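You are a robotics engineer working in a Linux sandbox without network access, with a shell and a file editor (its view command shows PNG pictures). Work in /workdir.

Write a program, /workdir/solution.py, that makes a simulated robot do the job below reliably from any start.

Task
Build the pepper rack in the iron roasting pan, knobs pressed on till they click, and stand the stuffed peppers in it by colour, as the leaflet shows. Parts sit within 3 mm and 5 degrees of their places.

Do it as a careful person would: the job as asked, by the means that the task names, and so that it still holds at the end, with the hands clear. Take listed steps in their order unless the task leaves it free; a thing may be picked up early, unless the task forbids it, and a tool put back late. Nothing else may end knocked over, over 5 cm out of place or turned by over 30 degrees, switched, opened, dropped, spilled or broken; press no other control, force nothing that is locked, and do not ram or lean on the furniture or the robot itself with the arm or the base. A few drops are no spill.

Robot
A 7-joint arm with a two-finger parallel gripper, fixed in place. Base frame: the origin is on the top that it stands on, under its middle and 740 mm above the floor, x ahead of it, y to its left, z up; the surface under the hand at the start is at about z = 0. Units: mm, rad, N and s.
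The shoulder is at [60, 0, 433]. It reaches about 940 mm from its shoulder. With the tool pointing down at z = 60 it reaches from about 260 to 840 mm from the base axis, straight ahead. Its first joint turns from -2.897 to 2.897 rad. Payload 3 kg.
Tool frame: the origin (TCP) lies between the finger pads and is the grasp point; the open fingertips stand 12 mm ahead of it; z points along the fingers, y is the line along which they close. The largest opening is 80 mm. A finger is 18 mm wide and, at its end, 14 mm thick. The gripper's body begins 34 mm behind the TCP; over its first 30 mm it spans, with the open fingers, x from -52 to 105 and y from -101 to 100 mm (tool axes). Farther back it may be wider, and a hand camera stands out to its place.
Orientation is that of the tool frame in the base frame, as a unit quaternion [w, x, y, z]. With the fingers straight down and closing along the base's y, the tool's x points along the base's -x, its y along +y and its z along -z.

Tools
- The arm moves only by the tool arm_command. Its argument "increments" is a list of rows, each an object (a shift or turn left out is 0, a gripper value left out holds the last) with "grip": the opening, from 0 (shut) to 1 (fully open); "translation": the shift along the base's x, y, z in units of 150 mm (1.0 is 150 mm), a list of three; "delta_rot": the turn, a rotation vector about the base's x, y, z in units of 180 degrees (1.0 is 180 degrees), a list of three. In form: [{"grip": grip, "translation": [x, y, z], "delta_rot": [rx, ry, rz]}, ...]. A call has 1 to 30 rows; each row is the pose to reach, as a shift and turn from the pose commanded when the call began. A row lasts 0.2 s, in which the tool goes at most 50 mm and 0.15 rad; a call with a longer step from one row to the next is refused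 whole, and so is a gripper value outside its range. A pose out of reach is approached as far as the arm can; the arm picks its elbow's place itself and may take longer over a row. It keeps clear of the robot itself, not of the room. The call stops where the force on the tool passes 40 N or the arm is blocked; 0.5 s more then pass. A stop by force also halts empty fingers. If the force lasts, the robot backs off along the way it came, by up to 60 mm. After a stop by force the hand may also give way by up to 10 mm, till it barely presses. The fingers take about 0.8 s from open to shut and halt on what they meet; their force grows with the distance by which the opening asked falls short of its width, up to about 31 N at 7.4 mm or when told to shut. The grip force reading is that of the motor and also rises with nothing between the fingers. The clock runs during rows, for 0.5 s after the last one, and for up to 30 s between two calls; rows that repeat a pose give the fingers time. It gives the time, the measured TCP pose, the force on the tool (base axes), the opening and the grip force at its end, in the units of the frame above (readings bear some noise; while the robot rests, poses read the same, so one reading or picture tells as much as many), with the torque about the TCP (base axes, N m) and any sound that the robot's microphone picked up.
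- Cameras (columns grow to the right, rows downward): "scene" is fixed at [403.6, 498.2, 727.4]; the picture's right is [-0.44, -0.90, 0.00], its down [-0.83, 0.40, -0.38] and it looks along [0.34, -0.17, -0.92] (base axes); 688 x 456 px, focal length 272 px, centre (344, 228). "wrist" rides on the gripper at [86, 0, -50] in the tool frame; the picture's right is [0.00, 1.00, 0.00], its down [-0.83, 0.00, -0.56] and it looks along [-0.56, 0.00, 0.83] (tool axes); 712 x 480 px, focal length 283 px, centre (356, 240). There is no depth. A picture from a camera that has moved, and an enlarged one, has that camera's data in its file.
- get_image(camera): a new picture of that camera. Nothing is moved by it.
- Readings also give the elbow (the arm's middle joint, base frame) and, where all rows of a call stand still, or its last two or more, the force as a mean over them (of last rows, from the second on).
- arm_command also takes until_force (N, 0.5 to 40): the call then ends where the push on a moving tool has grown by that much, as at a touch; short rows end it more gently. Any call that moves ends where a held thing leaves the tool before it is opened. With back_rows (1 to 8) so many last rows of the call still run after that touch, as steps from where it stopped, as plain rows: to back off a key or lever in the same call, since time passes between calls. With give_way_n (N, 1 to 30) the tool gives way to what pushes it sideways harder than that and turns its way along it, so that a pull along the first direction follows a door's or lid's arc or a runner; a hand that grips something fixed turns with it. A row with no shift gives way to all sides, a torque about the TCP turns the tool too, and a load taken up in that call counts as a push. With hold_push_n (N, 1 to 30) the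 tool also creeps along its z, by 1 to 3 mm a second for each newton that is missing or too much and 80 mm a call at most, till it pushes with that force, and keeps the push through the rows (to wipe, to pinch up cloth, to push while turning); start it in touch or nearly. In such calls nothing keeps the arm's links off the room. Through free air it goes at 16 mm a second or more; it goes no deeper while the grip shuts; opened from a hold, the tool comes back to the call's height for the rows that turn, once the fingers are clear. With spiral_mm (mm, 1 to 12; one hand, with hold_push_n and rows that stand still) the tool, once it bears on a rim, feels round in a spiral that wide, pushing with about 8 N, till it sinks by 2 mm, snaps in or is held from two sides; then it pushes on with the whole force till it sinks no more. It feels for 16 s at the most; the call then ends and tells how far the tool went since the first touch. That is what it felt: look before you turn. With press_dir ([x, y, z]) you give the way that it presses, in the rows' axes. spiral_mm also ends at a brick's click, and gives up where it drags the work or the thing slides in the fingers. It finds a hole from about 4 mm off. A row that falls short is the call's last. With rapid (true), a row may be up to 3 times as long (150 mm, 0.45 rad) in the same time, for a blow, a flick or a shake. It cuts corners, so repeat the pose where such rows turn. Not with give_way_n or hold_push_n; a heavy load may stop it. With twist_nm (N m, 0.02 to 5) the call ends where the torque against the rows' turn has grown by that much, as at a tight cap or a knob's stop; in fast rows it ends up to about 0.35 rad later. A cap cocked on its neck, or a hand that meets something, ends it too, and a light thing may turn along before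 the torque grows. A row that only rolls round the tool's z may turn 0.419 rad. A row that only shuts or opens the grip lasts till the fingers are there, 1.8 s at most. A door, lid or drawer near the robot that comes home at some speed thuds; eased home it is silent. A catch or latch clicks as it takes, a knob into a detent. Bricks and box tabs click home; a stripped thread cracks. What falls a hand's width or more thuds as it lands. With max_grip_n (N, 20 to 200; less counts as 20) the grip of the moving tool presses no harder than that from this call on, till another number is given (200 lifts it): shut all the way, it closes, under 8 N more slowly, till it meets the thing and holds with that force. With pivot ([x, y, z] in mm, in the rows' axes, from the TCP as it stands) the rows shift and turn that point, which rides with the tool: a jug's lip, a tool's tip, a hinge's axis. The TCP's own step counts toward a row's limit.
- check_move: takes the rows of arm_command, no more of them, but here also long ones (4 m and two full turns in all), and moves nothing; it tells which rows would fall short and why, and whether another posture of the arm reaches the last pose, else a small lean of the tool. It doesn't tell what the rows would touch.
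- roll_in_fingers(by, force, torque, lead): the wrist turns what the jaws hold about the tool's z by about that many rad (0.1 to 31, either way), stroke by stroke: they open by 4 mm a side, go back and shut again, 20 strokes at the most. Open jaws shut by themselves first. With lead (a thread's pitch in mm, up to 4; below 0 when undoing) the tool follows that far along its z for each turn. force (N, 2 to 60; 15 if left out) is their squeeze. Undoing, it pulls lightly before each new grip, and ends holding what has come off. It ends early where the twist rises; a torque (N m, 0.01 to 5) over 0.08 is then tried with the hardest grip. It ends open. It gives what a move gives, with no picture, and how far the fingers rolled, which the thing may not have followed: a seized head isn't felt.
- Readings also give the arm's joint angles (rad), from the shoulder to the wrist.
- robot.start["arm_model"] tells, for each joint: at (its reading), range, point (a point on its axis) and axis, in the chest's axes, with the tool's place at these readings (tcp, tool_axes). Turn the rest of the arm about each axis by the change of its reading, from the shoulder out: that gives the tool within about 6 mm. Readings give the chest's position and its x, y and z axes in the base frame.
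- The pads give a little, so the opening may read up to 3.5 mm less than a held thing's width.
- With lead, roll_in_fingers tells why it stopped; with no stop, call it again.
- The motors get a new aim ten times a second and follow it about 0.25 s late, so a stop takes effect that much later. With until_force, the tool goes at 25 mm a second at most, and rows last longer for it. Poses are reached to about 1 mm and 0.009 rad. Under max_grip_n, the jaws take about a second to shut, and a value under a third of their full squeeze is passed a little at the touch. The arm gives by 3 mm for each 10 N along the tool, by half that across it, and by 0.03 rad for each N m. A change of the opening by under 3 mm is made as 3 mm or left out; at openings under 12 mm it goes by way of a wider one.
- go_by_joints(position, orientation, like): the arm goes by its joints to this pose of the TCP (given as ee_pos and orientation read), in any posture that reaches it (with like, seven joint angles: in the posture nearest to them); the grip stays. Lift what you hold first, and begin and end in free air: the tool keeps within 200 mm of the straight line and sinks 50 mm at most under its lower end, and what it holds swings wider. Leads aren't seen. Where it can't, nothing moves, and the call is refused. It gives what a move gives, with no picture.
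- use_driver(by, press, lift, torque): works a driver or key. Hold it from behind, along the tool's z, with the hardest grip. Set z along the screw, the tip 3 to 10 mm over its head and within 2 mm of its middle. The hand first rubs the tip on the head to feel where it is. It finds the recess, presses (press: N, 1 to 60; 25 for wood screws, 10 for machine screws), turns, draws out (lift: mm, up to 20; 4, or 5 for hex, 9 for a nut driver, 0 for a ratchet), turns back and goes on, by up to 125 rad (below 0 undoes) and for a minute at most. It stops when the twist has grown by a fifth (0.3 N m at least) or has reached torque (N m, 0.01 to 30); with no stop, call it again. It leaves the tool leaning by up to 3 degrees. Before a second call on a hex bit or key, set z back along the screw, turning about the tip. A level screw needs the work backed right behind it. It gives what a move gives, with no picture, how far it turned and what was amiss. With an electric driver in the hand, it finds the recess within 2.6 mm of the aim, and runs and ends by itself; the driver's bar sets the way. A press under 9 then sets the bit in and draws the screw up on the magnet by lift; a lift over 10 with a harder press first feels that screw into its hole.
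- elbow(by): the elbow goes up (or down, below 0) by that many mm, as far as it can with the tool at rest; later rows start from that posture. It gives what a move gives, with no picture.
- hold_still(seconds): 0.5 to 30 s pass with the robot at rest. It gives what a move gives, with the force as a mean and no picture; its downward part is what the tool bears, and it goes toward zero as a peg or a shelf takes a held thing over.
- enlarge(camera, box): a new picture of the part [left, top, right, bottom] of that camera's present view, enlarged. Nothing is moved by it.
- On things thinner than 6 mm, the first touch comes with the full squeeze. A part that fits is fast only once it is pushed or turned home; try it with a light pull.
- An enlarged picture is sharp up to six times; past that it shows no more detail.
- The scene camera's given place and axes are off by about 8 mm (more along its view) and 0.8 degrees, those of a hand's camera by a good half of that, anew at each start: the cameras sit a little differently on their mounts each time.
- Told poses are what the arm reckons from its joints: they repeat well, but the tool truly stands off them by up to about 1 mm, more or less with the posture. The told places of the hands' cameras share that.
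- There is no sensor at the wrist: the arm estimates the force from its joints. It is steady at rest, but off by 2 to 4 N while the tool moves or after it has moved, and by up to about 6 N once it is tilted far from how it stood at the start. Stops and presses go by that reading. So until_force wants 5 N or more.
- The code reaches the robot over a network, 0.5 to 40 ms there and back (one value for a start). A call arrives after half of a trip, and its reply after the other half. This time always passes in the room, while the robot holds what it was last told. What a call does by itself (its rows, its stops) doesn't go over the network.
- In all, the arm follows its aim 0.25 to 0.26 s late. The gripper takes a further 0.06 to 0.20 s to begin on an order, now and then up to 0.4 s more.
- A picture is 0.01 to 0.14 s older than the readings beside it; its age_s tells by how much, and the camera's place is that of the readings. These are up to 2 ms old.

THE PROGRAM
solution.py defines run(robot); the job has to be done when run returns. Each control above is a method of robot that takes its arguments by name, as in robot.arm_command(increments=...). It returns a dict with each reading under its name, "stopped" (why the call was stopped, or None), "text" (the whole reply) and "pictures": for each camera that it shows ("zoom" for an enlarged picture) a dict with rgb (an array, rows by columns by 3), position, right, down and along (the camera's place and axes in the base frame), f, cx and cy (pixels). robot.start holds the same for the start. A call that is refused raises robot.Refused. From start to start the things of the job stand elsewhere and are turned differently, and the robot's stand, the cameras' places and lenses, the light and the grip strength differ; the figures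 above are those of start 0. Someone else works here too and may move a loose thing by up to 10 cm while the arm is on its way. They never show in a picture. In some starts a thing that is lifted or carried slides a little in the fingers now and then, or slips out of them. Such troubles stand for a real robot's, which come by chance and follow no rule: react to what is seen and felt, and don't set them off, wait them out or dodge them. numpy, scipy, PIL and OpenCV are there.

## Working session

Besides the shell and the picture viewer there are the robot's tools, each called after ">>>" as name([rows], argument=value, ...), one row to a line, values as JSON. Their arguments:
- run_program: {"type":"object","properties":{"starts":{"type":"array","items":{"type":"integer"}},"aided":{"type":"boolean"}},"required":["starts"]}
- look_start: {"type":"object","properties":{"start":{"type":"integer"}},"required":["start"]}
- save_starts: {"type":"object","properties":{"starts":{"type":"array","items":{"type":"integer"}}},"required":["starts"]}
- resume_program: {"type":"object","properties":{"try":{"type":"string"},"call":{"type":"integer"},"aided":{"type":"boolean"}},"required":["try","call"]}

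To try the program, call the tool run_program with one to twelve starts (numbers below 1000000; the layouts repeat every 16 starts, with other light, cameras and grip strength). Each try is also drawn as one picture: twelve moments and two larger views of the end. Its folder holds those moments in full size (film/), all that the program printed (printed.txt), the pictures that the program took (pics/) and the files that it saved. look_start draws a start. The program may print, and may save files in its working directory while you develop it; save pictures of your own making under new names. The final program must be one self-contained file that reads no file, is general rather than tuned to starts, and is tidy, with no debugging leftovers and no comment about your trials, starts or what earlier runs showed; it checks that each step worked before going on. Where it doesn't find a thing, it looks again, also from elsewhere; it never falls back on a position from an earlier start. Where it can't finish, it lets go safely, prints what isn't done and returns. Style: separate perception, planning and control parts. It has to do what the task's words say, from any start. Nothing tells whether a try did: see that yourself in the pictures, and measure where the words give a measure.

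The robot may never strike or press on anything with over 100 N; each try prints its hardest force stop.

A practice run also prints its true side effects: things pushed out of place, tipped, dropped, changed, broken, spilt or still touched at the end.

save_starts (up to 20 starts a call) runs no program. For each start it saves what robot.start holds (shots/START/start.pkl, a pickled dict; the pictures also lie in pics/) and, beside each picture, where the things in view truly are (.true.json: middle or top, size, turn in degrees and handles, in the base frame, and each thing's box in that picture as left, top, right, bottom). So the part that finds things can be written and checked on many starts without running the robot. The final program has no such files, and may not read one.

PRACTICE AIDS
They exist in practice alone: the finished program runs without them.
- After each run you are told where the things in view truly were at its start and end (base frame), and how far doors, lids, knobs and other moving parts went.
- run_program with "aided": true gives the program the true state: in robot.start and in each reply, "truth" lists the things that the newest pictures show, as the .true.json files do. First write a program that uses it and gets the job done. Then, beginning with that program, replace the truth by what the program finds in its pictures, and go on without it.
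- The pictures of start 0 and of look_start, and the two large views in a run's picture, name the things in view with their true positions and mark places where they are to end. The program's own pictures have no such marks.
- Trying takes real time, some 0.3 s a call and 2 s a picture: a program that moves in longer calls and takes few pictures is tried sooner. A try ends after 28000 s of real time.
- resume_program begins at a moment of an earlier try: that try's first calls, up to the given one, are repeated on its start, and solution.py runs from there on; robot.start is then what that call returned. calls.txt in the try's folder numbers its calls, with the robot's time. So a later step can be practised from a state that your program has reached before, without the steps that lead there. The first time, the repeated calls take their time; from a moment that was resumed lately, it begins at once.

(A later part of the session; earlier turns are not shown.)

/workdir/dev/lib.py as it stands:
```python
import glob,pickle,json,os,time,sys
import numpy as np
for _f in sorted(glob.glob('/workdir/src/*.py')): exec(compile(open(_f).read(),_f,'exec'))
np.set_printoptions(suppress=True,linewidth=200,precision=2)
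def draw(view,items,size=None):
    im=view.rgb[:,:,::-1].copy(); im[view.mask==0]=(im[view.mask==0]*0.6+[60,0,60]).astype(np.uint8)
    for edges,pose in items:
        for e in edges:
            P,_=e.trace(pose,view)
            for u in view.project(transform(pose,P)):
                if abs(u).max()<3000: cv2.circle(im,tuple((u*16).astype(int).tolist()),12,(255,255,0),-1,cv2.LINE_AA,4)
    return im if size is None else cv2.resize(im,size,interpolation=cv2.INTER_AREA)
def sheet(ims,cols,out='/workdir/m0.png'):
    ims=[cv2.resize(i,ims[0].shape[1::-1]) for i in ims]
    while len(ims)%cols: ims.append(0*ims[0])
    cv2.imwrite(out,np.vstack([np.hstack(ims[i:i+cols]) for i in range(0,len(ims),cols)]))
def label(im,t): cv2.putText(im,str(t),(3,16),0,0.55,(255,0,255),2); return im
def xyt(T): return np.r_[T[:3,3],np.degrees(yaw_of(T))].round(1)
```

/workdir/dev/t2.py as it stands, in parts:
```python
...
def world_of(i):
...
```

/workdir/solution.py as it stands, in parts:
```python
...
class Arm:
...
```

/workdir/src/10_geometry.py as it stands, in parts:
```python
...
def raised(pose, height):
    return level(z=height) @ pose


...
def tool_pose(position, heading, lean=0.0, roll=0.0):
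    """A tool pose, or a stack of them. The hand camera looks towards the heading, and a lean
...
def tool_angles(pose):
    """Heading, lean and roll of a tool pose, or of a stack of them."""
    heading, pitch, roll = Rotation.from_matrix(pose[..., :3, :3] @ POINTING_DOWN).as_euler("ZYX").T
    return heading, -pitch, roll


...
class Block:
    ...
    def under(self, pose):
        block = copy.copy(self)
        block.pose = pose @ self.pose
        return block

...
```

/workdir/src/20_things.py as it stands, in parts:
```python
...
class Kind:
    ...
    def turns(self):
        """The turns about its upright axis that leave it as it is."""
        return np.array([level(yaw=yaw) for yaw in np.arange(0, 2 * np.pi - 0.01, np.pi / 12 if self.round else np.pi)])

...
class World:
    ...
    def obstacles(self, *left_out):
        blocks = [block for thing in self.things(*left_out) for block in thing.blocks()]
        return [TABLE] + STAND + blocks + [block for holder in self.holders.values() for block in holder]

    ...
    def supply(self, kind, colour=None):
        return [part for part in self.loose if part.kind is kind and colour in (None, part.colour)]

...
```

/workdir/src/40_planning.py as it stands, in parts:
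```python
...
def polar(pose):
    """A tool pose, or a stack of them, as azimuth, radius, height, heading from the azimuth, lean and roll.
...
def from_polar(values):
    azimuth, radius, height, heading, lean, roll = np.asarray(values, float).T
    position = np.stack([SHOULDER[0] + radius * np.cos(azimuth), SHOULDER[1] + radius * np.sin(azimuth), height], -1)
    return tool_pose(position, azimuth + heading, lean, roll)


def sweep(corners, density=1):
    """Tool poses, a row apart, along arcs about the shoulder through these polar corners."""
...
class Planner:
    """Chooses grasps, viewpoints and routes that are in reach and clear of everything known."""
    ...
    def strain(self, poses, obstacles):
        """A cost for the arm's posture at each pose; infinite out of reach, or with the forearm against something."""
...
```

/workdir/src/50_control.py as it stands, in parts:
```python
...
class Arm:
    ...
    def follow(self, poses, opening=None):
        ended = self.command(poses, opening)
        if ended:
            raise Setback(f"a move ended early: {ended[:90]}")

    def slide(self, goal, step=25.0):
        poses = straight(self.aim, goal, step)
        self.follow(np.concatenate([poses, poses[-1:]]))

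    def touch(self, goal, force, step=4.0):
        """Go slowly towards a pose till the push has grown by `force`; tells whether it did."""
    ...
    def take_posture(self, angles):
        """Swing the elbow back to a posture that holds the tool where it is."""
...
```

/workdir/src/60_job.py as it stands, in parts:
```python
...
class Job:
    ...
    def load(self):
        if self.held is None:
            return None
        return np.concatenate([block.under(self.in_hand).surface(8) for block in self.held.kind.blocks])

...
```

```bash
cd /workdir && cat > dev/t3.py <<'E'
exec(open('dev/t2.py').read().split("if __name__")[0])
for i in map(int,sys.argv[1:]):
    s=pickle.load(open(f'shots/{i}/start.pkl','rb')); w=world_of(i); pl=Planner(s,w); G=LEG.grasps
    legs=w.supply(LEG)
    for name,part,pose in [('leg',l,l.pose) for l in legs]+[('seat',legs[0],w.pan.pose@s) for s in STEPS[0][2]]:
        poses=(pose@LEG.turns[None]@np.array([g.tool for g in G])[:,None]).reshape(-1,4,4); ob=w.obstacles(part)
        room=pl.room(poses,28 if name=='leg' else 24,ob,[b.under(pose) for b in LEG.blocks]); s0=np.isfinite(pl.strain(poses,ob)); s1=np.isfinite(pl.strain(raised(poses,70),ob))
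        ch=np.where(room<=0,'c',np.where(~s0,'k',np.where(~s1,'h','O'))).reshape(-1,2)
        txt=[''.join(c) for c in ch]
        print(i,name,pose[:2,3].round(),' | '.join(' '.join(txt[a:b]) for a,b in((0,5),(5,10),(10,15),(15,20),(20,32))))
E
python3 dev/t3.py 1 2 3 5 7 11 12 15
```

```text
1 leg [ 114. -220.] cc Oc Oc cc cO | cc Oc Oc Oc cO | ch cc cc cc cO | hc Oc Oc Oc cc | cc ck ck ck ck ck cc cc cc cc cc cc
1 leg [  64. -269.] hh Ok Ok cc kO | hh Ok Ok Ok kO | hO cc cc cc kO | Oh Ok OO Oc cc | hh hh hh hh hh hh hh hh hh hh hh hh
1 seat [361. -17.] cc cc cc cc cc | OO cc cc cc cc | cc cc cc cc cc | cc cc cc cc cc | OO OO OO OO OO OO OO OO OO OO OO OO
1 seat [ 195. -173.] cc cc Oc Oc ch | cc cc Oc Oc ch | ch cc Oc cc cO | cc cc Oc Oc cc | cc cc cc kk cc cc cc cc ck cc cc cc
2 leg [ 217. -113.] cc cc Oc cc ch | cc cc Oc Oc ch | ck cc cc cc ch | cc cc Oc Oc cc | cc cc cc cc cc cc cc cc cc cc cc cc
2 leg [ 165. -160.] cc cc Oc cc cc | cc cc Oc Oc cc | cc cc cc cc ch | cc cc Oc Oc cc | cc cc cc cc cc cc cc cc cc cc cc cc
2 seat [485.  72.] cc cc cc cc cc | OO cc cc cc cc | cc cc cc cc cc | cc cc cc cc cc | OO OO OO OO OO OO OO OO OO OO OO OO
2 seat [307. -72.] hh Ok Ok OO kO | hh Ok Ok OO kO | hO Ok Ok cc kO | Oh Ok OO Oc kO | hh hh hh hh hh hh hh hh hh hh hh hh
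3 leg [ 136. -172.] cc cc Oc cc cc | cc cc Oc Oc cc | ck cc cc cc ch | cc cc Oc Oc cc | cc cc cc cc cc cc cc cc cc cc cc cc
3 leg [  86. -222.] ck Oc Oc cc cO | ch Oc Oc Oc cO | ch cc cc cc cO | hc Oc Oc Oc cc | ck ck ck ck ck ck ck cc cc cc cc cc
3 seat [ 454. -159.] cc cc cc cc cc | cc cc cc cc cc | cc cc cc cc cc | cc cc cc cc cc | cO cO OO OO OO cc cc cc OO OO OO Oc
3 seat [292.   3.] hh kO kO cO Ok | hh kO kO cO Ok | hk kO kO cc cc | kh kO cO cO hk | hh hh hh hh hh hh hh hh hh hh hh hh
5 leg [ 236. -125.] ck cc Oc cc cO | ck cc Oc Oc ch | ch cc cc cc cO | cc Oc Oc Oc cc | cc cc cc ck ck ck ck ck cc cc cc cc
5 leg [ 236. -195.] hh Ok Oc cc kh | hh Ok Oc Oc kh | hO cc cc cc cO | Oh Oc Oc Oc cc | hh hh ch ch ch hh hh hh cc cc cc hh
5 seat [281. 186.] cc cc cc cc cc | cO ck cc cc cc | cc cc cc cc cc | cc cc cc cc cc | OO OO OO OO OO OO OO OO OO OO OO OO
5 seat [285. -42.] ch Ok Oc Oc cO | ch Ok Oc Oc cO | ch hk Ok cc cO | hk Ok Oc Oc kh | kk kk kk kk kk kk kk kk kh kh kk kk
7 leg [ 149. -185.] cc cc Oc cc ch | cc cc Oc Oc ch | ch cc cc cc cO | cc cc Oc Oc cc | cc cc cc cc cc cc cc cc cc cc cc cc
7 leg [ 100. -234.] hh Oc Oc cc cO | hh Ok Oc Oc cO | ch cc cc cc cO | hc Oc Oc Oc cc | hh ch ch ch ch ch hh hh cc cc cc hh
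7 seat [407.  21.] cc cc cc cc cc | OO cc cc cc cc | cc cc cc cc cc | cc cc cc cc cc | OO OO OO OO OO OO OO OO OO OO OO OO
7 seat [ 243. -137.] ch ck Oc Oc cO | ch Ok Oc Oc cO | ch ck Ok cc cO | ck Oc Oc Oc ch | cc cc cc cc cc hk ch ch ch ch kh kh
11 leg [236. -25.] ck cc Oc cc ch | ck cc Oc Oc ck | ck cc cc cc ch | cc hc Oc Oc cc | cc cc cc cc cc ck ck ck cc cc cc cc
11 leg [236. -95.] ck cc Oc cc ch | ck cc Oc Oc ch | ch cc cc cc cO | cc Oc Oc Oc cc | cc cc cc cc ck ck ck ck cc cc cc cc
11 seat [415. 229.] OO cO cO cO Oc | OO OO cO cO hO | Oc OO OO cc cc | cO cO cO cO OO | OO OO OO OO OO OO OO OO OO OO OO OO
11 seat [193. 173.] cc cc cc cc cc | cc cc cc cc cc | cc cc cc cc cc | cc cc cc cc cc | cc cc cc cc cc cc cc cc cc cc cc cc
12 leg [ 114. -220.] cc Oc Oc cc cO | cc Oc Oc Oc cO | ch cc cc cc cO | hc Oc Oc Oc cc | cc ck ck ck ck ck cc cc cc cc cc cc
12 leg [  64. -269.] hh Ok Ok cc kO | hh Ok Ok Ok kO | hO cc cc cc kO | Oh Ok OO Oc cc | hh hh hh hh hh hh hh hh hh hh hh hh
12 seat [412. -51.] cc cc cc cc cc | OO cc cc cc cc | cc cc cc cc cc | cc cc cc cc cc | OO OO OO OO OO OO OO OO OO OO OO OO
12 seat [ 260. -221.] OO Ok Ok Oc cO | OO Ok Ok Ok cO | cO Ok Ok cc cO | Oh Ok Ok Oc kO | OO OO OO OO OO OO OO OO OO OO OO OO
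15 leg [215. -27.] cc cc cc cc ck | cc cc cc Oc ck | ck cc cc cc ch | cc cc Oc Oc cc | cc cc cc cc cc cc cc cc cc cc cc cc
15 leg [216. -97.] cc cc Oc cc ch | cc cc Oc Oc ch | ck cc cc cc ch | cc cc Oc Oc cc | cc cc cc cc cc cc cc cc cc cc cc cc
15 seat [262. 292.] cc cc cc cc cc | OO cc cc cc cc | cc cc cc cc cc | cc cc cc cc cc | OO OO OO OO OO OO OO OO OO OO OO OO
15 seat [266.  64.] ck hk Oc Oc ch | ck hk Oc Oc ch | ch ck Oc cc cO | hk Oc Oc Oc ch | cc cc kk kk ck ck ck ck ck kk cc cc
```

```bash
cd /workdir && cat > dev/exp5.py <<'E'
def run(robot):
    import re
    a=Arm(robot); d=np.radians
    def P(x,y,z,h,l,r=0): return tool_pose((x,y,z),d(h),d(l),d(r))
    def go(g): a.follow(sweep([polar(a.aim),polar(g)]))
    def chk(tag,*poses):
        rows=sweep([polar(a.aim)]+[polar(p) for p in poses]); some=np.unique(np.linspace(0,len(rows)-1,30).round().astype(int))
        t=robot.check_move(increments=a.rows(rows[some]))['text']
        print(tag,len(some),t[:330].replace('\n',' '))
    # support function of the hand
    for l,r,z0 in((-55,0,45),(-65,0,60),(-75,0,70),(30,0,55),(40,0,70),(55,0,95),(0,25,45),(0,40,70)):
        h=45 if l<=0 else 225-15
        go(P(400,330,160,h,l,r)); a.slide(P(400,330,z0+10,h,l,r))
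        hit=a.touch(P(400,330,5,h,l,r),5,2)
        print('support',l,r,hit,a.reading['ee_pos'],np.degrees(tool_angles(a.pose)).round(1),a.reading['wrist_force'],a.reading['moment'])
        a.slide(P(400,330,160,h,l,r))
    go(from_polar((0,330,320,0,0,0))); a.take_posture(np.array([0,-.1,0,2.4,0,.7,0])); print(a.reading['joint angles'])
    chk('A1',P(330,-60,45,0,-30),P(170,-60,45,0,-30))
    chk('A2',P(330,170,45,0,-30),P(170,170,45,0,-30))
    chk('A3',P(330,170,45,0,0),P(170,170,45,0,0))
    chk('B1',P(330,190,60,180,0),P(150,190,60,180,0))
    chk('B2',P(330,190,60,180,15),P(150,190,60,180,15))
    chk('C1',P(350,190,45,90,0),P(170,190,45,90,0))
    chk('C2',P(350,190,62,90,0),P(170,190,62,90,0))
    chk('D1',P(350,190,170,90,0),P(230,190,120,90,0),P(230,190,30,90,0))
    chk('D2',P(100,-350,45,0,0),P(100,-150,45,0,0))
    for l in(0,-12,-20):
        for h in(-40,0,40):
            az=d(-40); chk(f'E{l},{h}',from_polar((az,330,156,d(h),d(l),0)),from_polar((az,175,156,d(h),d(l),0)),from_polar((az,175,90,d(h),d(l),0)))
E
cat src/[0-5]*.py dev/exp5.py > solution.py
```

```text
(no output)
```

>>> run_program(starts=[0])

```text
start 0: the program ran to its end; ended at 91 s after 52 calls; force stops 0; side effects: none; picture: runs/008_start0/film.png
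truly, at the start (base frame, mm): iron roasting pan middle [543.0, 153.0, 10.0], turned -136.0 degrees; rack leg middle [361.0, 28.0, 38.0], turned -135.0 degrees; rack leg middle [312.0, -22.0, 38.0], turned -135.0 degrees; holed plate middle [393.0, -153.0, 29.0], turned -135.0 degrees; stuffed pepper middle [763.0, 438.0, 40.0], turned -135.0 degrees; stuffed pepper middle [763.0, 358.0, 40.0], turned -135.0 degrees; stuffed pepper middle [684.0, 279.0, 40.0], turned -135.0 degrees; stuffed pepper middle [763.0, 279.0, 40.0], turned -135.0 degrees; stuffed pepper middle [723.0, 398.0, 40.0], turned -135.0 degrees; stuffed pepper middle [644.0, 319.0, 40.0], turned -135.0 degrees; stuffed pepper middle [842.0, 358.0, 40.0], turned -135.0 degrees; stuffed pepper middle [723.0, 319.0, 40.0], turned -135.0 degrees; stuffed pepper middle [684.0, 358.0, 40.0], turned -135.0 degrees; stuffed pepper middle [803.0, 398.0, 40.0], turned -135.0 degrees; stuffed pepper middle [723.0, 240.0, 40.0], turned -135.0 degrees; wooden knob middle [275.0, -76.0, 24.0], turned -110.0 degrees
truly, at the end (base frame, mm): iron roasting pan middle [543.0, 153.0, 10.0], turned -136.0 degrees; rack leg middle [361.0, 28.0, 38.0], turned -135.0 degrees; rack leg middle [312.0, -22.0, 38.0], turned -135.0 degrees; holed plate middle [393.0, -153.0, 29.0], turned -135.0 degrees; stuffed pepper middle [763.0, 438.0, 40.0], turned -135.0 degrees; stuffed pepper middle [763.0, 358.0, 40.0], turned -135.0 degrees; stuffed pepper middle [684.0, 279.0, 40.0], turned -135.0 degrees; stuffed pepper middle [763.0, 279.0, 40.0], turned -135.0 degrees; stuffed pepper middle [723.0, 398.0, 40.0], turned -135.0 degrees; stuffed pepper middle [644.0, 319.0, 40.0], turned -135.0 degrees; stuffed pepper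 middle [842.0, 358.0, 40.0], turned -135.0 degrees; stuffed pepper middle [723.0, 319.0, 40.0], turned -135.0 degrees; stuffed pepper middle [684.0, 358.0, 40.0], turned -135.0 degrees; stuffed pepper middle [803.0, 398.0, 40.0], turned -135.0 degrees; stuffed pepper middle [723.0, 240.0, 40.0], turned -135.0 degrees; wooden knob middle [275.0, -76.0, 24.0], turned -110.0 degrees
clear posture reaches the last pose from here)
C1 19 would fall short: row 16, 17, 18, 19 (row 16: the arm would meet the robot's body; short by 8.0 mm and 0.0 rad; no clear posture reaches the last pose from here)
C2 19 would fall short: row 16, 17, 18, 19 (row 16: the arm would meet the robot's body; short by 5.0 mm and 0.0 rad; no clear posture reaches the last pose from here)
D1 21 would fall short: row 19, 20, 21 (row 19: the arm would meet the robot's body; short by 10.0 mm and 0.0 rad; no clear posture reaches the last pose from here; it does with the tool turned by [-0.367, 0.367, 0.0] rad about the base axes)
D2 20 would fall short: row 18, 19, 20 (row 18: the arm would meet the robot's body; short by 43.0 mm and 0.0 rad; no clear posture reaches the last pose from here)
E0,-40 20 would fall short: row 15, 16, 17, 19, 20 (row 15: joint 4 at its end (1 is at the shoulder); short by 21.0 mm and 0.0 rad; no clear posture reaches the last pose from here)
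E0,0 16 would fall short: row 11, 12, 13, 14, 15, 16 (row 11: joint 4 at its end (1 is at the shoulder); short by 20.0 mm and 0.0 rad; no clear posture reaches the last pose from here; it does with the tool turned by [-0.052, 0.524, 0.0] rad about the base axes)
E0,40 16 would fall short: row 11, 12, 13 (row 11: joint 4 at its end (1 is at the shoulder); short by 21.0 mm and 0.0 rad; another posture of the arm reaches the last pose)
E-12,-40 20 would fall short: row 16, 17, 18, 19, 20 (row 16: joint 4 at its end (1 is at the shoulder); short by 36.0 mm and 0.0 rad; no clear posture reaches the last pose from here; it does with the tool turned by [-0.087, 0.506, 0.105] rad about the base axes)
E-12,0 16 would fall short: row 12, 13, 14, 15, 16 (row 12: joint 4 at its end (1 is at the shoulder); short by 29.0 mm and 0.0 rad; no clear posture reaches the last pose from here; it does with the tool turned by [-0.017, 0.262, 0.035] rad about the base axes)
E-12,40 16 would fall short: row 12, 13, 14 (row 12: joint 4 at its end (1 is at the shoulder); short by 36.0 mm and 0.0 rad; another posture of the arm reaches the last pose)
E-20,-40 20 would fall short: row 16, 17, 19, 20 (row 16: joint 4 at its end (1 is at the shoulder); short by 12.0 mm and 0.0 rad; no clear posture reaches the last pose from here)
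E-20,0 16 every row is in reach
E-20,40 16 would fall short: row 12, 13 (row 12: joint 4 at its end (1 is at the shoulder); short by 15.0 mm and 0.0 rad; another posture of the arm reaches the last pose)
```

```bash
cd /workdir && cat runs/008_start0/printed.txt | cut -c1-600 && ls src dev runs && wc -l src/*
```

```text
support -55 0 True [400.4, 330.1, 17.2] [ 44.8 -55.1   0.1] [-2.8, -1.4, 1.0] [0.16, 0.02, 0.21]
support -65 0 True [400.2, 330.1, 28.2] [ 45.1 -64.9   0.1] [-2.7, -1.3, 0.3] [0.24, 0.17, 0.23]
support -75 0 True [400.3, 330.5, 38.9] [ 44.1 -74.8  -0.8] [-2.8, -0.8, 1.2] [0.13, 0.18, 0.42]
support 30 0 True [400.2, 330.0, 15.4] [-150.   30.    0.] [-0.7, -2.2, 1.2] [0.33, -0.01, 0.04]
support 40 0 True [400.6, 329.9, 23.7] [-150.    39.8   -0. ] [-2.0, -0.7, -0.4] [0.34, -0.04, 0.2]
support 55 0 True [399.8, 329.6, 50.3] [-149.8   54.8   -0.2] [-2.0, -0.2, 1.7] [0.23, -0.2, 0.29]
support 0 25 True [400.3, 330.2, 34.4] [45.1  0.3 25. ] [-2.0, 0.6, 1.7] [0.12, -0.12, -0.09]
support 0 40 True [400.9, 330.0, 44.4] [44.8 -0.1 39.7] [-2.8, 0.9, 2.9] [0.04, -0.18, 0.05]
[-0.394, -0.553, 0.45, 2.885, 0.332, 0.787, -0.243]
A1 13 would fall short: row 12, 13 (row 12: the arm would meet the robot's body; short by 32.0 mm and 0.0 rad; no clear posture reaches the last pose from here; it does with the tool turned by [0.0, 0.524, 0.0] rad about the base axes)
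A2 14 every row is in reach
A3 14 would fall short: row 12, 13, 14 (row 12: the arm would meet the robot's body; short by 39.0 mm and 0.0 rad; no clear posture reaches the last pose from here; it does with the tool turned by [-0.192, 0.192, 0.0] rad about the base axes)
B1 30 would fall short: row 29, 30 (row 29: the arm would meet the robot's body; short by 18.0 mm and 0.0 rad; no clear posture reaches the last pose from here)
B2 30 would fall short: row 29, 30 (row 29: the arm would meet the robot's body; short by 6.0 mm and 0.0 rad; no clear posture reaches the last pose from here)
C1 19 would fall short: row 16, 17, 18, 19 (row 16: the arm would meet the robot's body; short by 8.0 mm and 0.0 rad; no clear posture reaches the last pose from here)
C2 19 would fall short: row 16, 17, 18, 19 (row 16: the arm would meet the robot's body; short by 5.0 mm and 0.0 rad; no clear posture reaches the last pose from here)
D1 21 would fall short: row 19, 20, 21 (row 19: the arm would meet the robot's body; short by 10.0 mm and 0.0 rad; no clear posture reaches the last pose from here; it does with the tool turned by [-0.367, 0.367, 0.0] rad about the base axes)
D2 20 would fall short: row 18, 19, 20 (row 18: the arm would meet the robot's body; short by 43.0 mm and 0.0 rad; no clear posture reaches the last pose from here)
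E0,-40 20 would fall short: row 15, 16, 17, 19, 20 (row 15: joint 4 at its end (1 is at the shoulder); short by 21.0 mm and 0.0 rad; no clear posture reaches the last pose from here)
E0,0 16 would fall short: row 11, 12, 13, 14, 15, 16 (row 11: joint 4 at its end (1 is at the shoulder); short by 20.0 mm and 0.0 rad; no clear posture reaches the last pose from here; it does with the tool turned by [-0.052, 0.524, 0.0] rad about the base axes)
E0,40 16 would fall short: row 11, 12, 13 (row 11: joint 4 at its end (1 is at the shoulder); short by 21.0 mm and 0.0 rad; another posture of the arm reaches the last pose)
E-12,-40 20 would fall short: row 16, 17, 18, 19, 20 (row 16: joint 4 at its end (1 is at the shoulder); short by 36.0 mm and 0.0 rad; no clear posture reaches the last pose from here; it does with the tool turned by [-0.087, 0.506, 0.105] rad about the base axes)
E-12,0 16 would fall short: row 12, 13, 14, 15, 16 (row 12: joint 4 at its end (1 is at the shoulder); short by 29.0 mm and 0.0 rad; no clear posture reaches the last pose from here; it does with the tool turned by [-0.017, 0.262, 0.035] rad about the base axes)
E-12,40 16 would fall short: row 12, 13, 14 (row 12: joint 4 at its end (1 is at the shoulder); short by 36.0 mm and 0.0 rad; another posture of the arm reaches the last pose)
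E-20,-40 20 would fall short: row 16, 17, 19, 20 (row 16: joint 4 at its end (1 is at the shoulder); short by 12.0 mm and 0.0 rad; no clear posture reaches the last pose from here)
E-20,0 16 every row is in reach
E-20,40 16 would fall short: row 12, 13 (row 12: joint 4 at its end (1 is at the shoulder); short by 15.0 mm and 0.0 rad; another posture of the arm reaches the last pose)
dev:
exp3.py
exp5.py
exp_lib.py
leaflets.pkl
lib.py
m1.py
m1b.py
m2.py
m3.py
m4.py
m5.py
m6.py
m7.py
meas.py
meas2.py
mount4.npy
panx.npy
show.py
t1.py
t2.py
t3.py

runs:
002_start0
003_start0
004_start0
005_start4
006_start4
007_start0
007_start10
007_start15
008_start0

src:
00_head.py
10_geometry.py
20_things.py
30_perception.py
40_planning.py
50_control.py
60_job.py
   23 src/00_head.py
  136 src/10_geometry.py
  277 src/20_things.py
  227 src/30_perception.py
  185 src/40_planning.py
  138 src/50_control.py
  198 src/60_job.py
 1184 total
```

```bash
cd /workdir && cat src/00_head.py src/10_geometry.py src/20_things.py
```

```text
"""Build the pepper rack in the roasting pan and stand the stuffed peppers in it.

The leaflet's steps: two legs into the pan's slots, the holed plate onto their pins, a knob pressed
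onto each pin, then the yellow peppers into the middle row, the green ones into the inner holes of
the outer rows and the red ones into the corners.

Units are mm, rad and N. A pose is a 4x4 matrix, in the base frame unless it is said otherwise.
Parts of the program: geometry, the things of the job, perception, planning, control, the job.
"""
import copy
from dataclasses import dataclass, field

import cv2
import numpy as np
from scipy import ndimage
from scipy.optimize import least_squares
from scipy.spatial.transform import Rotation


class Setback(Exception):
    """A step did not work out; it may be tried again after a fresh look."""


# ======================================================================================= geometry

inverse = np.linalg.inv
norm = np.linalg.norm
POINTING_DOWN = np.diag([-1.0, 1.0, -1.0])


def frame(position=(0, 0, 0), turn=(0, 0, 0)):
    """The pose with this origin and rotation vector."""
    pose = np.eye(4)
    pose[:3, :3] = Rotation.from_rotvec(turn).as_matrix()
    pose[:3, 3] = position
    return pose


def level(x=0.0, y=0.0, z=0.0, yaw=0.0):
    """An upright pose."""
    return frame((x, y, z), (0, 0, yaw))


def raised(pose, height):
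    return level(z=height) @ pose


def transform(pose, points):
    """Points (M, 3) under one pose, or under each of a stack of poses."""
    moved = np.asarray(points, float) @ np.swapaxes(pose[..., :3, :3], -1, -2)
    return moved + (pose[:3, 3] if pose.ndim == 2 else pose[:, None, :3, 3])


def turn_between(start, end):
    """The rotation vector that takes one pose's axes to another's."""
    return Rotation.from_matrix(end[..., :3, :3] @ np.swapaxes(start[..., :3, :3], -1, -2)).as_rotvec()


def yaw_of(pose):
    return np.arctan2(pose[1, 0], pose[0, 0])


def tilt_of(pose):
    return np.arccos(np.clip(pose[2, 2], -1, 1))


def tool_pose(position, heading, lean=0.0, roll=0.0):
    """A tool pose, or a stack of them. The hand camera looks towards the heading, and a lean
    below zero raises it."""
    angles = np.stack(np.broadcast_arrays(heading, np.negative(lean), roll), -1)
    pose = np.zeros(angles.shape[:-1] + (4, 4))
    pose[..., :3, :3] = Rotation.from_euler("ZYX", angles).as_matrix() @ POINTING_DOWN
    pose[..., :3, 3] = position
    pose[..., 3, 3] = 1
    return pose


def tool_angles(pose):
    """Heading, lean and roll of a tool pose, or of a stack of them."""
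    heading, pitch, roll = Rotation.from_matrix(pose[..., :3, :3] @ POINTING_DOWN).as_euler("ZYX").T
    return heading, -pitch, roll


def wrap(angle, middle=0.0):
    return (angle - middle + np.pi) % (2 * np.pi) - np.pi + middle


def grid(centre, radius, step):
    """The points of a square grid that lie within a circle."""
    ticks = np.arange(-(radius // step), radius // step + 1) * step
    offsets = np.stack(np.meshgrid(ticks, ticks), -1).reshape(-1, 2)
    return offsets[norm(offsets, axis=1) <= radius] + np.asarray(centre[:2])


def outline(half_x, half_y, corner, z):
    """The vertices of a level rounded rectangle, counter-clockwise."""
    angles = np.linspace(0, 2 * np.pi, 48, endpoint=False) + np.pi / 48
    rays = np.stack([np.cos(angles), np.sin(angles)], 1)
    points = np.sign(rays) * [half_x - corner, half_y - corner] + corner * rays
    return np.c_[points, np.full(len(points), z)]


def circle(radius, z, centre=(0, 0)):
    return outline(radius, radius, radius, z) + [centre[0], centre[1], 0]


def along(loop, count, measure=None):
    """Evenly spaced points on a closed polygon, with their unit tangents. The spacing is taken on
    `measure`, the same polygon in other coordinates, where that is given."""
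    measure = loop if measure is None else measure
    lengths = norm(np.roll(measure, -1, 0) - measure, axis=1) + 1e-9
    ends = np.cumsum(lengths)
    stations = (np.arange(count) + 0.5) * ends[-1] / count
    side = np.searchsorted(ends, stations)
    steps = (np.roll(loop, -1, 0) - loop)[side]
    points = loop[side] + steps * (1 - (ends[side] - stations) / lengths[side])[:, None]
    return points, steps / (norm(steps, axis=1, keepdims=True) + 1e-9)


def turned_body(profile):
    """Surface points of a round body from its (height, radius) profile."""
    return np.concatenate([circle(radius, height) for height, radius in profile])


class Block:
    """A box with rounded upright edges: the stand-in for a solid in tests of clearance."""

    def __init__(self, xs, ys, zs, corner=0.0, pose=np.eye(4)):
        spans = np.sort([xs, ys, zs], axis=1)
        self.half = (spans[:, 1] - spans[:, 0]) / 2
        self.pose = pose @ frame(spans.mean(1))
        self.corner = corner

    def under(self, pose):
        block = copy.copy(self)
        block.pose = pose @ self.pose
        return block

    def distance(self, points):
        local = np.abs((points - self.pose[:3, 3]) @ self.pose[:3, :3]) - self.half
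        x, y = local[..., 0] + self.corner, local[..., 1] + self.corner
        side = np.hypot(np.maximum(x, 0), np.maximum(y, 0)) + np.minimum(np.maximum(x, y), 0) - self.corner
        end = local[..., 2]
        return np.hypot(np.maximum(side, 0), np.maximum(end, 0)) + np.minimum(np.maximum(side, end), 0)

    def surface(self, spacing):
        ticks = [np.linspace(-half, half, int(np.ceil(2 * half / spacing)) + 1) for half in self.half]
        points = np.stack(np.meshgrid(*ticks), -1).reshape(-1, 3)
        points = points[np.isclose(np.abs(points), self.half).any(1)]
        core = np.clip(points[:, :2], self.corner - self.half[:2], self.half[:2] - self.corner)
        beyond = points[:, :2] - core
        points[:, :2] = core + beyond * np.minimum(1, self.corner / (norm(beyond, axis=1, keepdims=True) + 1e-9))
        return transform(self.pose, points)


def post(radius, zs, x=0.0, y=0.0):
    return Block((x - radius, x + radius), (y - radius, y + radius), zs, corner=radius)


# ========================================================================== the things of the job

PAN_FLOOR, PLATE_TOP, PIN_X = 5.0, 2.7, 114.0
RACK_HEIGHT = PAN_FLOOR + 40.0
HOLES = {"yellow": [(-50, 0), (0, 0), (50, 0)],
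         "green": [(x, y) for x in (-25, 25) for y in (-44, 44)],
         "red": [(x, y) for x in (-75, 75) for y in (-44, 44)]}
ALL_HOLES = [hole for holes in HOLES.values() for hole in holes]
PEPPER_PROFILE = [(0, 4), (5, 6.3), (10, 8), (20, 10.6), (30, 12.2), (40, 13.3), (50, 14), (60, 14.2),
                  (64, 14), (67, 13), (69, 10.5), (70, 8)]
KNOB_CAP = [(19.5, 13), (21, 14), (27.3, 14), (29, 13.6), (30.4, 12.6), (31.5, 11.2), (32.2, 9.5), (32.4, 8)]
KNOB_STEM = [(0, 11.9), (19.5, 11.9)]

# Cues weigh the logarithms of red, green and blue so that a thing scores higher than what is beside it.
BRIGHT, DARK, STEEL, BLUE, BROWN = (0.2, 0.3, 0.5), (-0.33, -0.33, -0.33), (-0.7, 0, 1), (0, 0, 1), (1, -1, 0)


class Rim:
    """Sharp edges on the top of a thing, as loops that have the material on their left."""

    def __init__(self, loops, count, cue, sunk=False):
        self.points, self.tangents = map(np.concatenate, zip(*[along(loop, count) for loop in loops]))
        self.cue, self.sunk = cue, sunk

    def trace(self, pose, view):
        """Points and tangents of the edges that show. A hole's far rim merges with its wall."""
        if not self.sunk:
            return self.points, self.tangents
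        sight = transform(inverse(pose), view.eye) - self.points
        facing = self.tangents[:, 1] * sight[:, 0] - self.tangents[:, 0] * sight[:, 1]
        near = facing < 0.1 * np.abs(sight[:, 2])
        return self.points[near], self.tangents[near]


class Silhouette:
    """The outline of a thing made of convex pieces, each given by its surface points."""

    def __init__(self, pieces, count, cue=None):
        self.pieces, self.count, self.cue = pieces, count, cue

    def trace(self, pose, view):
        pixels = [view.project(transform(pose, piece)).astype(np.float32) for piece in self.pieces]
        corners = [cv2.convexHull(uv, clockwise=True, returnPoints=False)[:, 0] for uv in pixels]
        traced = []
        for own, piece in enumerate(self.pieces):
            points, tangents = along(piece[corners[own]], self.count, pixels[own][corners[own]])
            outer = np.ones(len(points), bool)
            for other in set(range(len(self.pieces))) - {own}:
                polygon = pixels[other][corners[other]]
                outer &= [cv2.pointPolygonTest(polygon, tuple(uv), True) < -1
                          for uv in view.project(transform(pose, points)).tolist()]
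            traced.append((points[outer], tangents[outer]))
        return tuple(map(np.concatenate, zip(*traced)))


class Probes:
    """Pairs of spots, one on a thing and one beside it, by whose contrast it is searched for."""

    def __init__(self, loops, count, gap, cue, scale=0.25):
        points, tangents = map(np.concatenate, zip(*[along(loop, count) for loop in loops]))
        outward = np.cross(tangents, (0, 0, 1))
        self.spots = np.stack([points - gap * outward, points + gap * outward])
        self.gap, self.cue, self.scale = gap, cue, scale


@dataclass(eq=False)
class Grasp:
    """A way to hold a part: the tool's pose in the part's frame, and the fingers' opening before it
    is taken, on it and to let it go."""
    tool: np.ndarray
    opening: float
    width: float
    release: float
    cost: float


@dataclass(eq=False)
class Kind:
    """What is known of one kind of thing. Its frame is upright, with the origin at its foot."""
    name: str
    blocks: list
    pieces: list
    edges: list
    probes: Probes
    rest_height: float = 0.0
    round: bool = False
    edges_in_hand: list = field(default_factory=list)
    grasps: list = field(default_factory=list)
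    holder: list = field(default_factory=list)
    hover: float = 70.0
    squeeze: float = 200.0
    push: float = 10.0

    @property
    def turns(self):
        """The turns about its upright axis that leave it as it is."""
        return np.array([level(yaw=yaw) for yaw in np.arange(0, 2 * np.pi - 0.01, np.pi / 12 if self.round else np.pi)])

    @property
    def middle(self):
        heights = np.concatenate(self.pieces)[:, 2]
        return np.array([0, 0, (heights.min() + heights.max()) / 2])


def box_corners(xs, ys, zs):
    return np.array([(x, y, z) for x in xs for y in ys for z in zs], float)


def grasps_at(point, headings, leans, openings, cost=0.0):
    """Grasps about one point; the more the hand leans, the more it costs."""
    return [Grasp(tool_pose(point, np.radians(heading), np.radians(lean)), *openings, cost + abs(lean) / 25)
            for heading in headings for lean in leans]


def hole_loops(z):
    return [circle(15.85, z, hole)[::-1] for hole in ALL_HOLES]


def make_pan():
    wall = np.concatenate([outline(134, 79, 11.5, 0), outline(135, 80, 12.4, 16.3), outline(134, 79, 11.4, 18.7),
                           outline(131.8, 76.8, 9.2, 20)])
    blocks = [Block((-135, 135), (-80, 80), (0, PAN_FLOOR), corner=12)]
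    for side in (-1, 1):
        blocks += [Block((-135, 135), (72 * side, 80 * side), (0, 20)),
                   Block((104 * side, 135 * side), (-80, 80), (0, 20))]
    return Kind("pan", blocks, [wall], [Silhouette([wall], 160, DARK)],
                Probes([outline(135, 80, 12, 17)], 48, 10, DARK))


def make_leaflet():
    """An A3 card that leans back on a prop; the origin is the middle of its lower edge."""
    slope = frame(turn=(np.radians(60), 0, 0))
    sheet = outline(210, 148.5, 0.5, 0) + (0, 148.5, 0)
    probes = Probes([sheet], 48, 18, BRIGHT)
    probes.spots = transform(slope, probes.spots.reshape(-1, 3)).reshape(2, -1, 3)
    blocks = [Block((-214, 214), (-3, 301), (-25, 3), pose=slope), Block((-214, 214), (120, 200), (0, 200))]
    return Kind("leaflet", blocks, [transform(slope, sheet)], [Rim([transform(slope, sheet)], 140, BRIGHT)], probes)


def make_leg():
    body = box_corners((-4, 4), (-55, 55), (0, 40))
    pin = turned_body([(40, 4), (55, 4), (60, 1.7)])
    face = outline(3.45, 54.4, 0.1, 40)
    openings, leans = (28, 8, 24), (0, -15, -30, -42, 15)
    grasps = grasps_at((0, 0, 35), [90], leans, openings) + grasps_at((0, 0, 43), [90], leans, openings, cost=0.8)
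    for shift in (-25, 25):
        grasps += grasps_at((0, shift, 36), [90], leans, openings, cost=1.5)
    grasps += grasps_at((0, 0, 54), range(0, 180, 15), [0], openings, cost=4.0)
    return Kind("leg", [Block((-4, 4), (-55, 55), (0, 40)), post(4, (40, 60))], [body, pin],
                [Rim([face], 160, STEEL)], Probes([face], 32, 3.6, STEEL, 0.15), rest_height=8.0,
                edges_in_hand=[Silhouette([body, pin], 120)], grasps=grasps,
                holder=[Block((-10, 10), (-62, 62), (-8, 16))])


def make_plate():
    spans = [((-128, 128), (-68, 68), (0, PLATE_TOP))]
    spans += [((-128, 128), (65 * side, 68 * side), (0, 13)) for side in (-1, 1)]
    grasps = grasps_at((0, 0, 3), [90], [0], (80, 68.5, 80)) + grasps_at((0, 0, 4), [90], [-10], (80, 68.5, 80), 1.0)
    for shift in (-25, 25):
        grasps += grasps_at((shift, 0, 4), [90], (0, -10, -18), (35, 18.5, 33), cost=2.5)
    return Kind("plate", [Block(*span) for span in spans], [box_corners(*span) for span in spans],
                [Rim(hole_loops(PLATE_TOP), 32, BLUE, sunk=True)], Probes(hole_loops(PLATE_TOP), 5, 7, BLUE),
                rest_height=22.0, edges_in_hand=[Rim(hole_loops(PLATE_TOP), 48, None, sunk=True)], grasps=grasps,
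                holder=[Block((78 * side, 104 * side), (-80, 80), (-22, 0)) for side in (-1, 1)], hover=65.0)


def make_knob():
    pieces = [turned_body(KNOB_CAP), turned_body(KNOB_STEM)]
    return Kind("knob", [post(14, (0, 32))], pieces, [Silhouette(pieces, 60)],
                Probes([circle(14.5, 27)], 12, 6.5, BROWN, 0.15), rest_height=8.0, round=True,
                edges_in_hand=[Silhouette(pieces, 80)],
                grasps=grasps_at((0, 0, 25), [0], (0, -12, -24, -36), (46, 27, 40)))


def make_pepper():
    body, filling = turned_body(PEPPER_PROFILE), circle(8.7, 70)
    grasps = grasps_at((0, 0, 62), [0], (0, -12, -24, -32), (39, 27, 34))
    grasps += grasps_at((0, 0, 66), [0], (0, -12, -24, -32), (39, 27, 34), cost=1.0)
    return Kind("pepper", [post(14.3, (0, 66)), post(12, (66, 70))], [body], [Rim([filling], 40, BLUE)],
                Probes([filling], 12, 3.2, BLUE, 0.5), rest_height=5.0, round=True,
                edges_in_hand=[Silhouette([body], 140)], grasps=grasps,
                holder=[post(42, (-5, 30))], hover=85.0, squeeze=20.0, push=6.0)


PAN, LEAFLET, LEG, PLATE, KNOB, PEPPER = (make() for make in (make_pan, make_leaflet, make_leg, make_plate,
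                                                              make_knob, make_pepper))
RACK_HOLES = Rim(hole_loops(RACK_HEIGHT + PLATE_TOP), 32, BLUE, sunk=True)

# The leaflet's steps: the kind of part, its colour, and its seats in the pan's frame.
STEPS = [(LEG, None, [level(x, 0, PAN_FLOOR) for x in (-PIN_X, PIN_X)]),
         (PLATE, None, [level(0, 0, RACK_HEIGHT)]),
         (KNOB, None, [level(x, 0, RACK_HEIGHT + 3) for x in (-PIN_X, PIN_X)])]
STEPS += [(PEPPER, colour, [level(x, y, PAN_FLOOR) for x, y in holes]) for colour, holes in HOLES.items()]

# The table, and the robot's own platform, column and pole.
STAND = [Block((-200, 165), (-130, 230), (0, 110)), post(82, (0, 420), x=60), post(45, (0, 900), x=-150, y=170)]
TABLE = Block((-2000, 2000), (-2000, 2000), (-200, 0))


def finger_spans(opening):
    """The pads and shanks of the fingers in the tool's frame."""
    spans = []
    for side in (-1, 1):
        face = side * opening / 2
        spans += [((-9, 9), (face, face + side * 14.5), (-8, 12)),
                  ((-9, 9), (face + side * 4, face + side * 18), (-13, -8)),
                  ((-9, 9), (face + side * 6, face + side * 22), (-19, -13)),
                  ((-10, 10), (face + side * 6, face + side * 27), (-36, -19))]
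    return spans


HAND = [Block((-22, 22), (-101, 101), (-50, -35), corner=15), Block((-30, 30), (-101, 101), (-100, -50), corner=20),
        Block((-52, -20), (-20, 20), (-88, -45)),
        Block((-16, 16), (-17, 17), (-30, 2), pose=frame((86, 0, -50), (0, np.radians(-34), 0))),
        Block((20, 100), (-10, 10), (-110, -70)), post(48, (-250, -100))]


@dataclass(eq=False)
class Thing:
    kind: Kind
    pose: np.ndarray
    colour: str = None
    seat: np.ndarray = None

    @property
    def name(self):
        return f"{self.colour} {self.kind.name}" if self.colour else self.kind.name

    @property
    def middle(self):
        return transform(self.pose, self.kind.middle)

    def blocks(self):
        return [block.under(self.pose) for block in self.kind.blocks]

    def pieces(self):
        return [transform(self.pose, piece) for piece in self.kind.pieces]


class World:
    """Where the program believes that things are."""

    def __init__(self):
        self.pan = None
        self.leaflet = None
        self.loose = []
        self.built = []
        self.holders = {}

    def things(self, *left_out):
        known = [self.pan, self.leaflet] + self.loose + self.built
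        return [thing for thing in known if thing is not None and thing not in left_out]

    def obstacles(self, *left_out):
        blocks = [block for thing in self.things(*left_out) for block in thing.blocks()]
        return [TABLE] + STAND + blocks + [block for holder in self.holders.values() for block in holder]

    def screens(self, *left_out):
        """The convex pieces that may hide things from a camera."""
        return [piece for thing in self.things(*left_out) for piece in thing.pieces()]

    def supply(self, kind, colour=None):
        return [part for part in self.loose if part.kind is kind and colour in (None, part.colour)]

    def note_holder(self, part):
        self.holders[part] = [block.under(part.pose) for block in part.kind.holder]

    def move_pan(self, pose):
        self.pan.pose = pose
        for part in self.built:
            part.pose = pose @ part.seat

    @property
    def rack_edges(self):
        return PAN.edges + [RACK_HOLES] * any(part.kind is PLATE for part in self.built)
```

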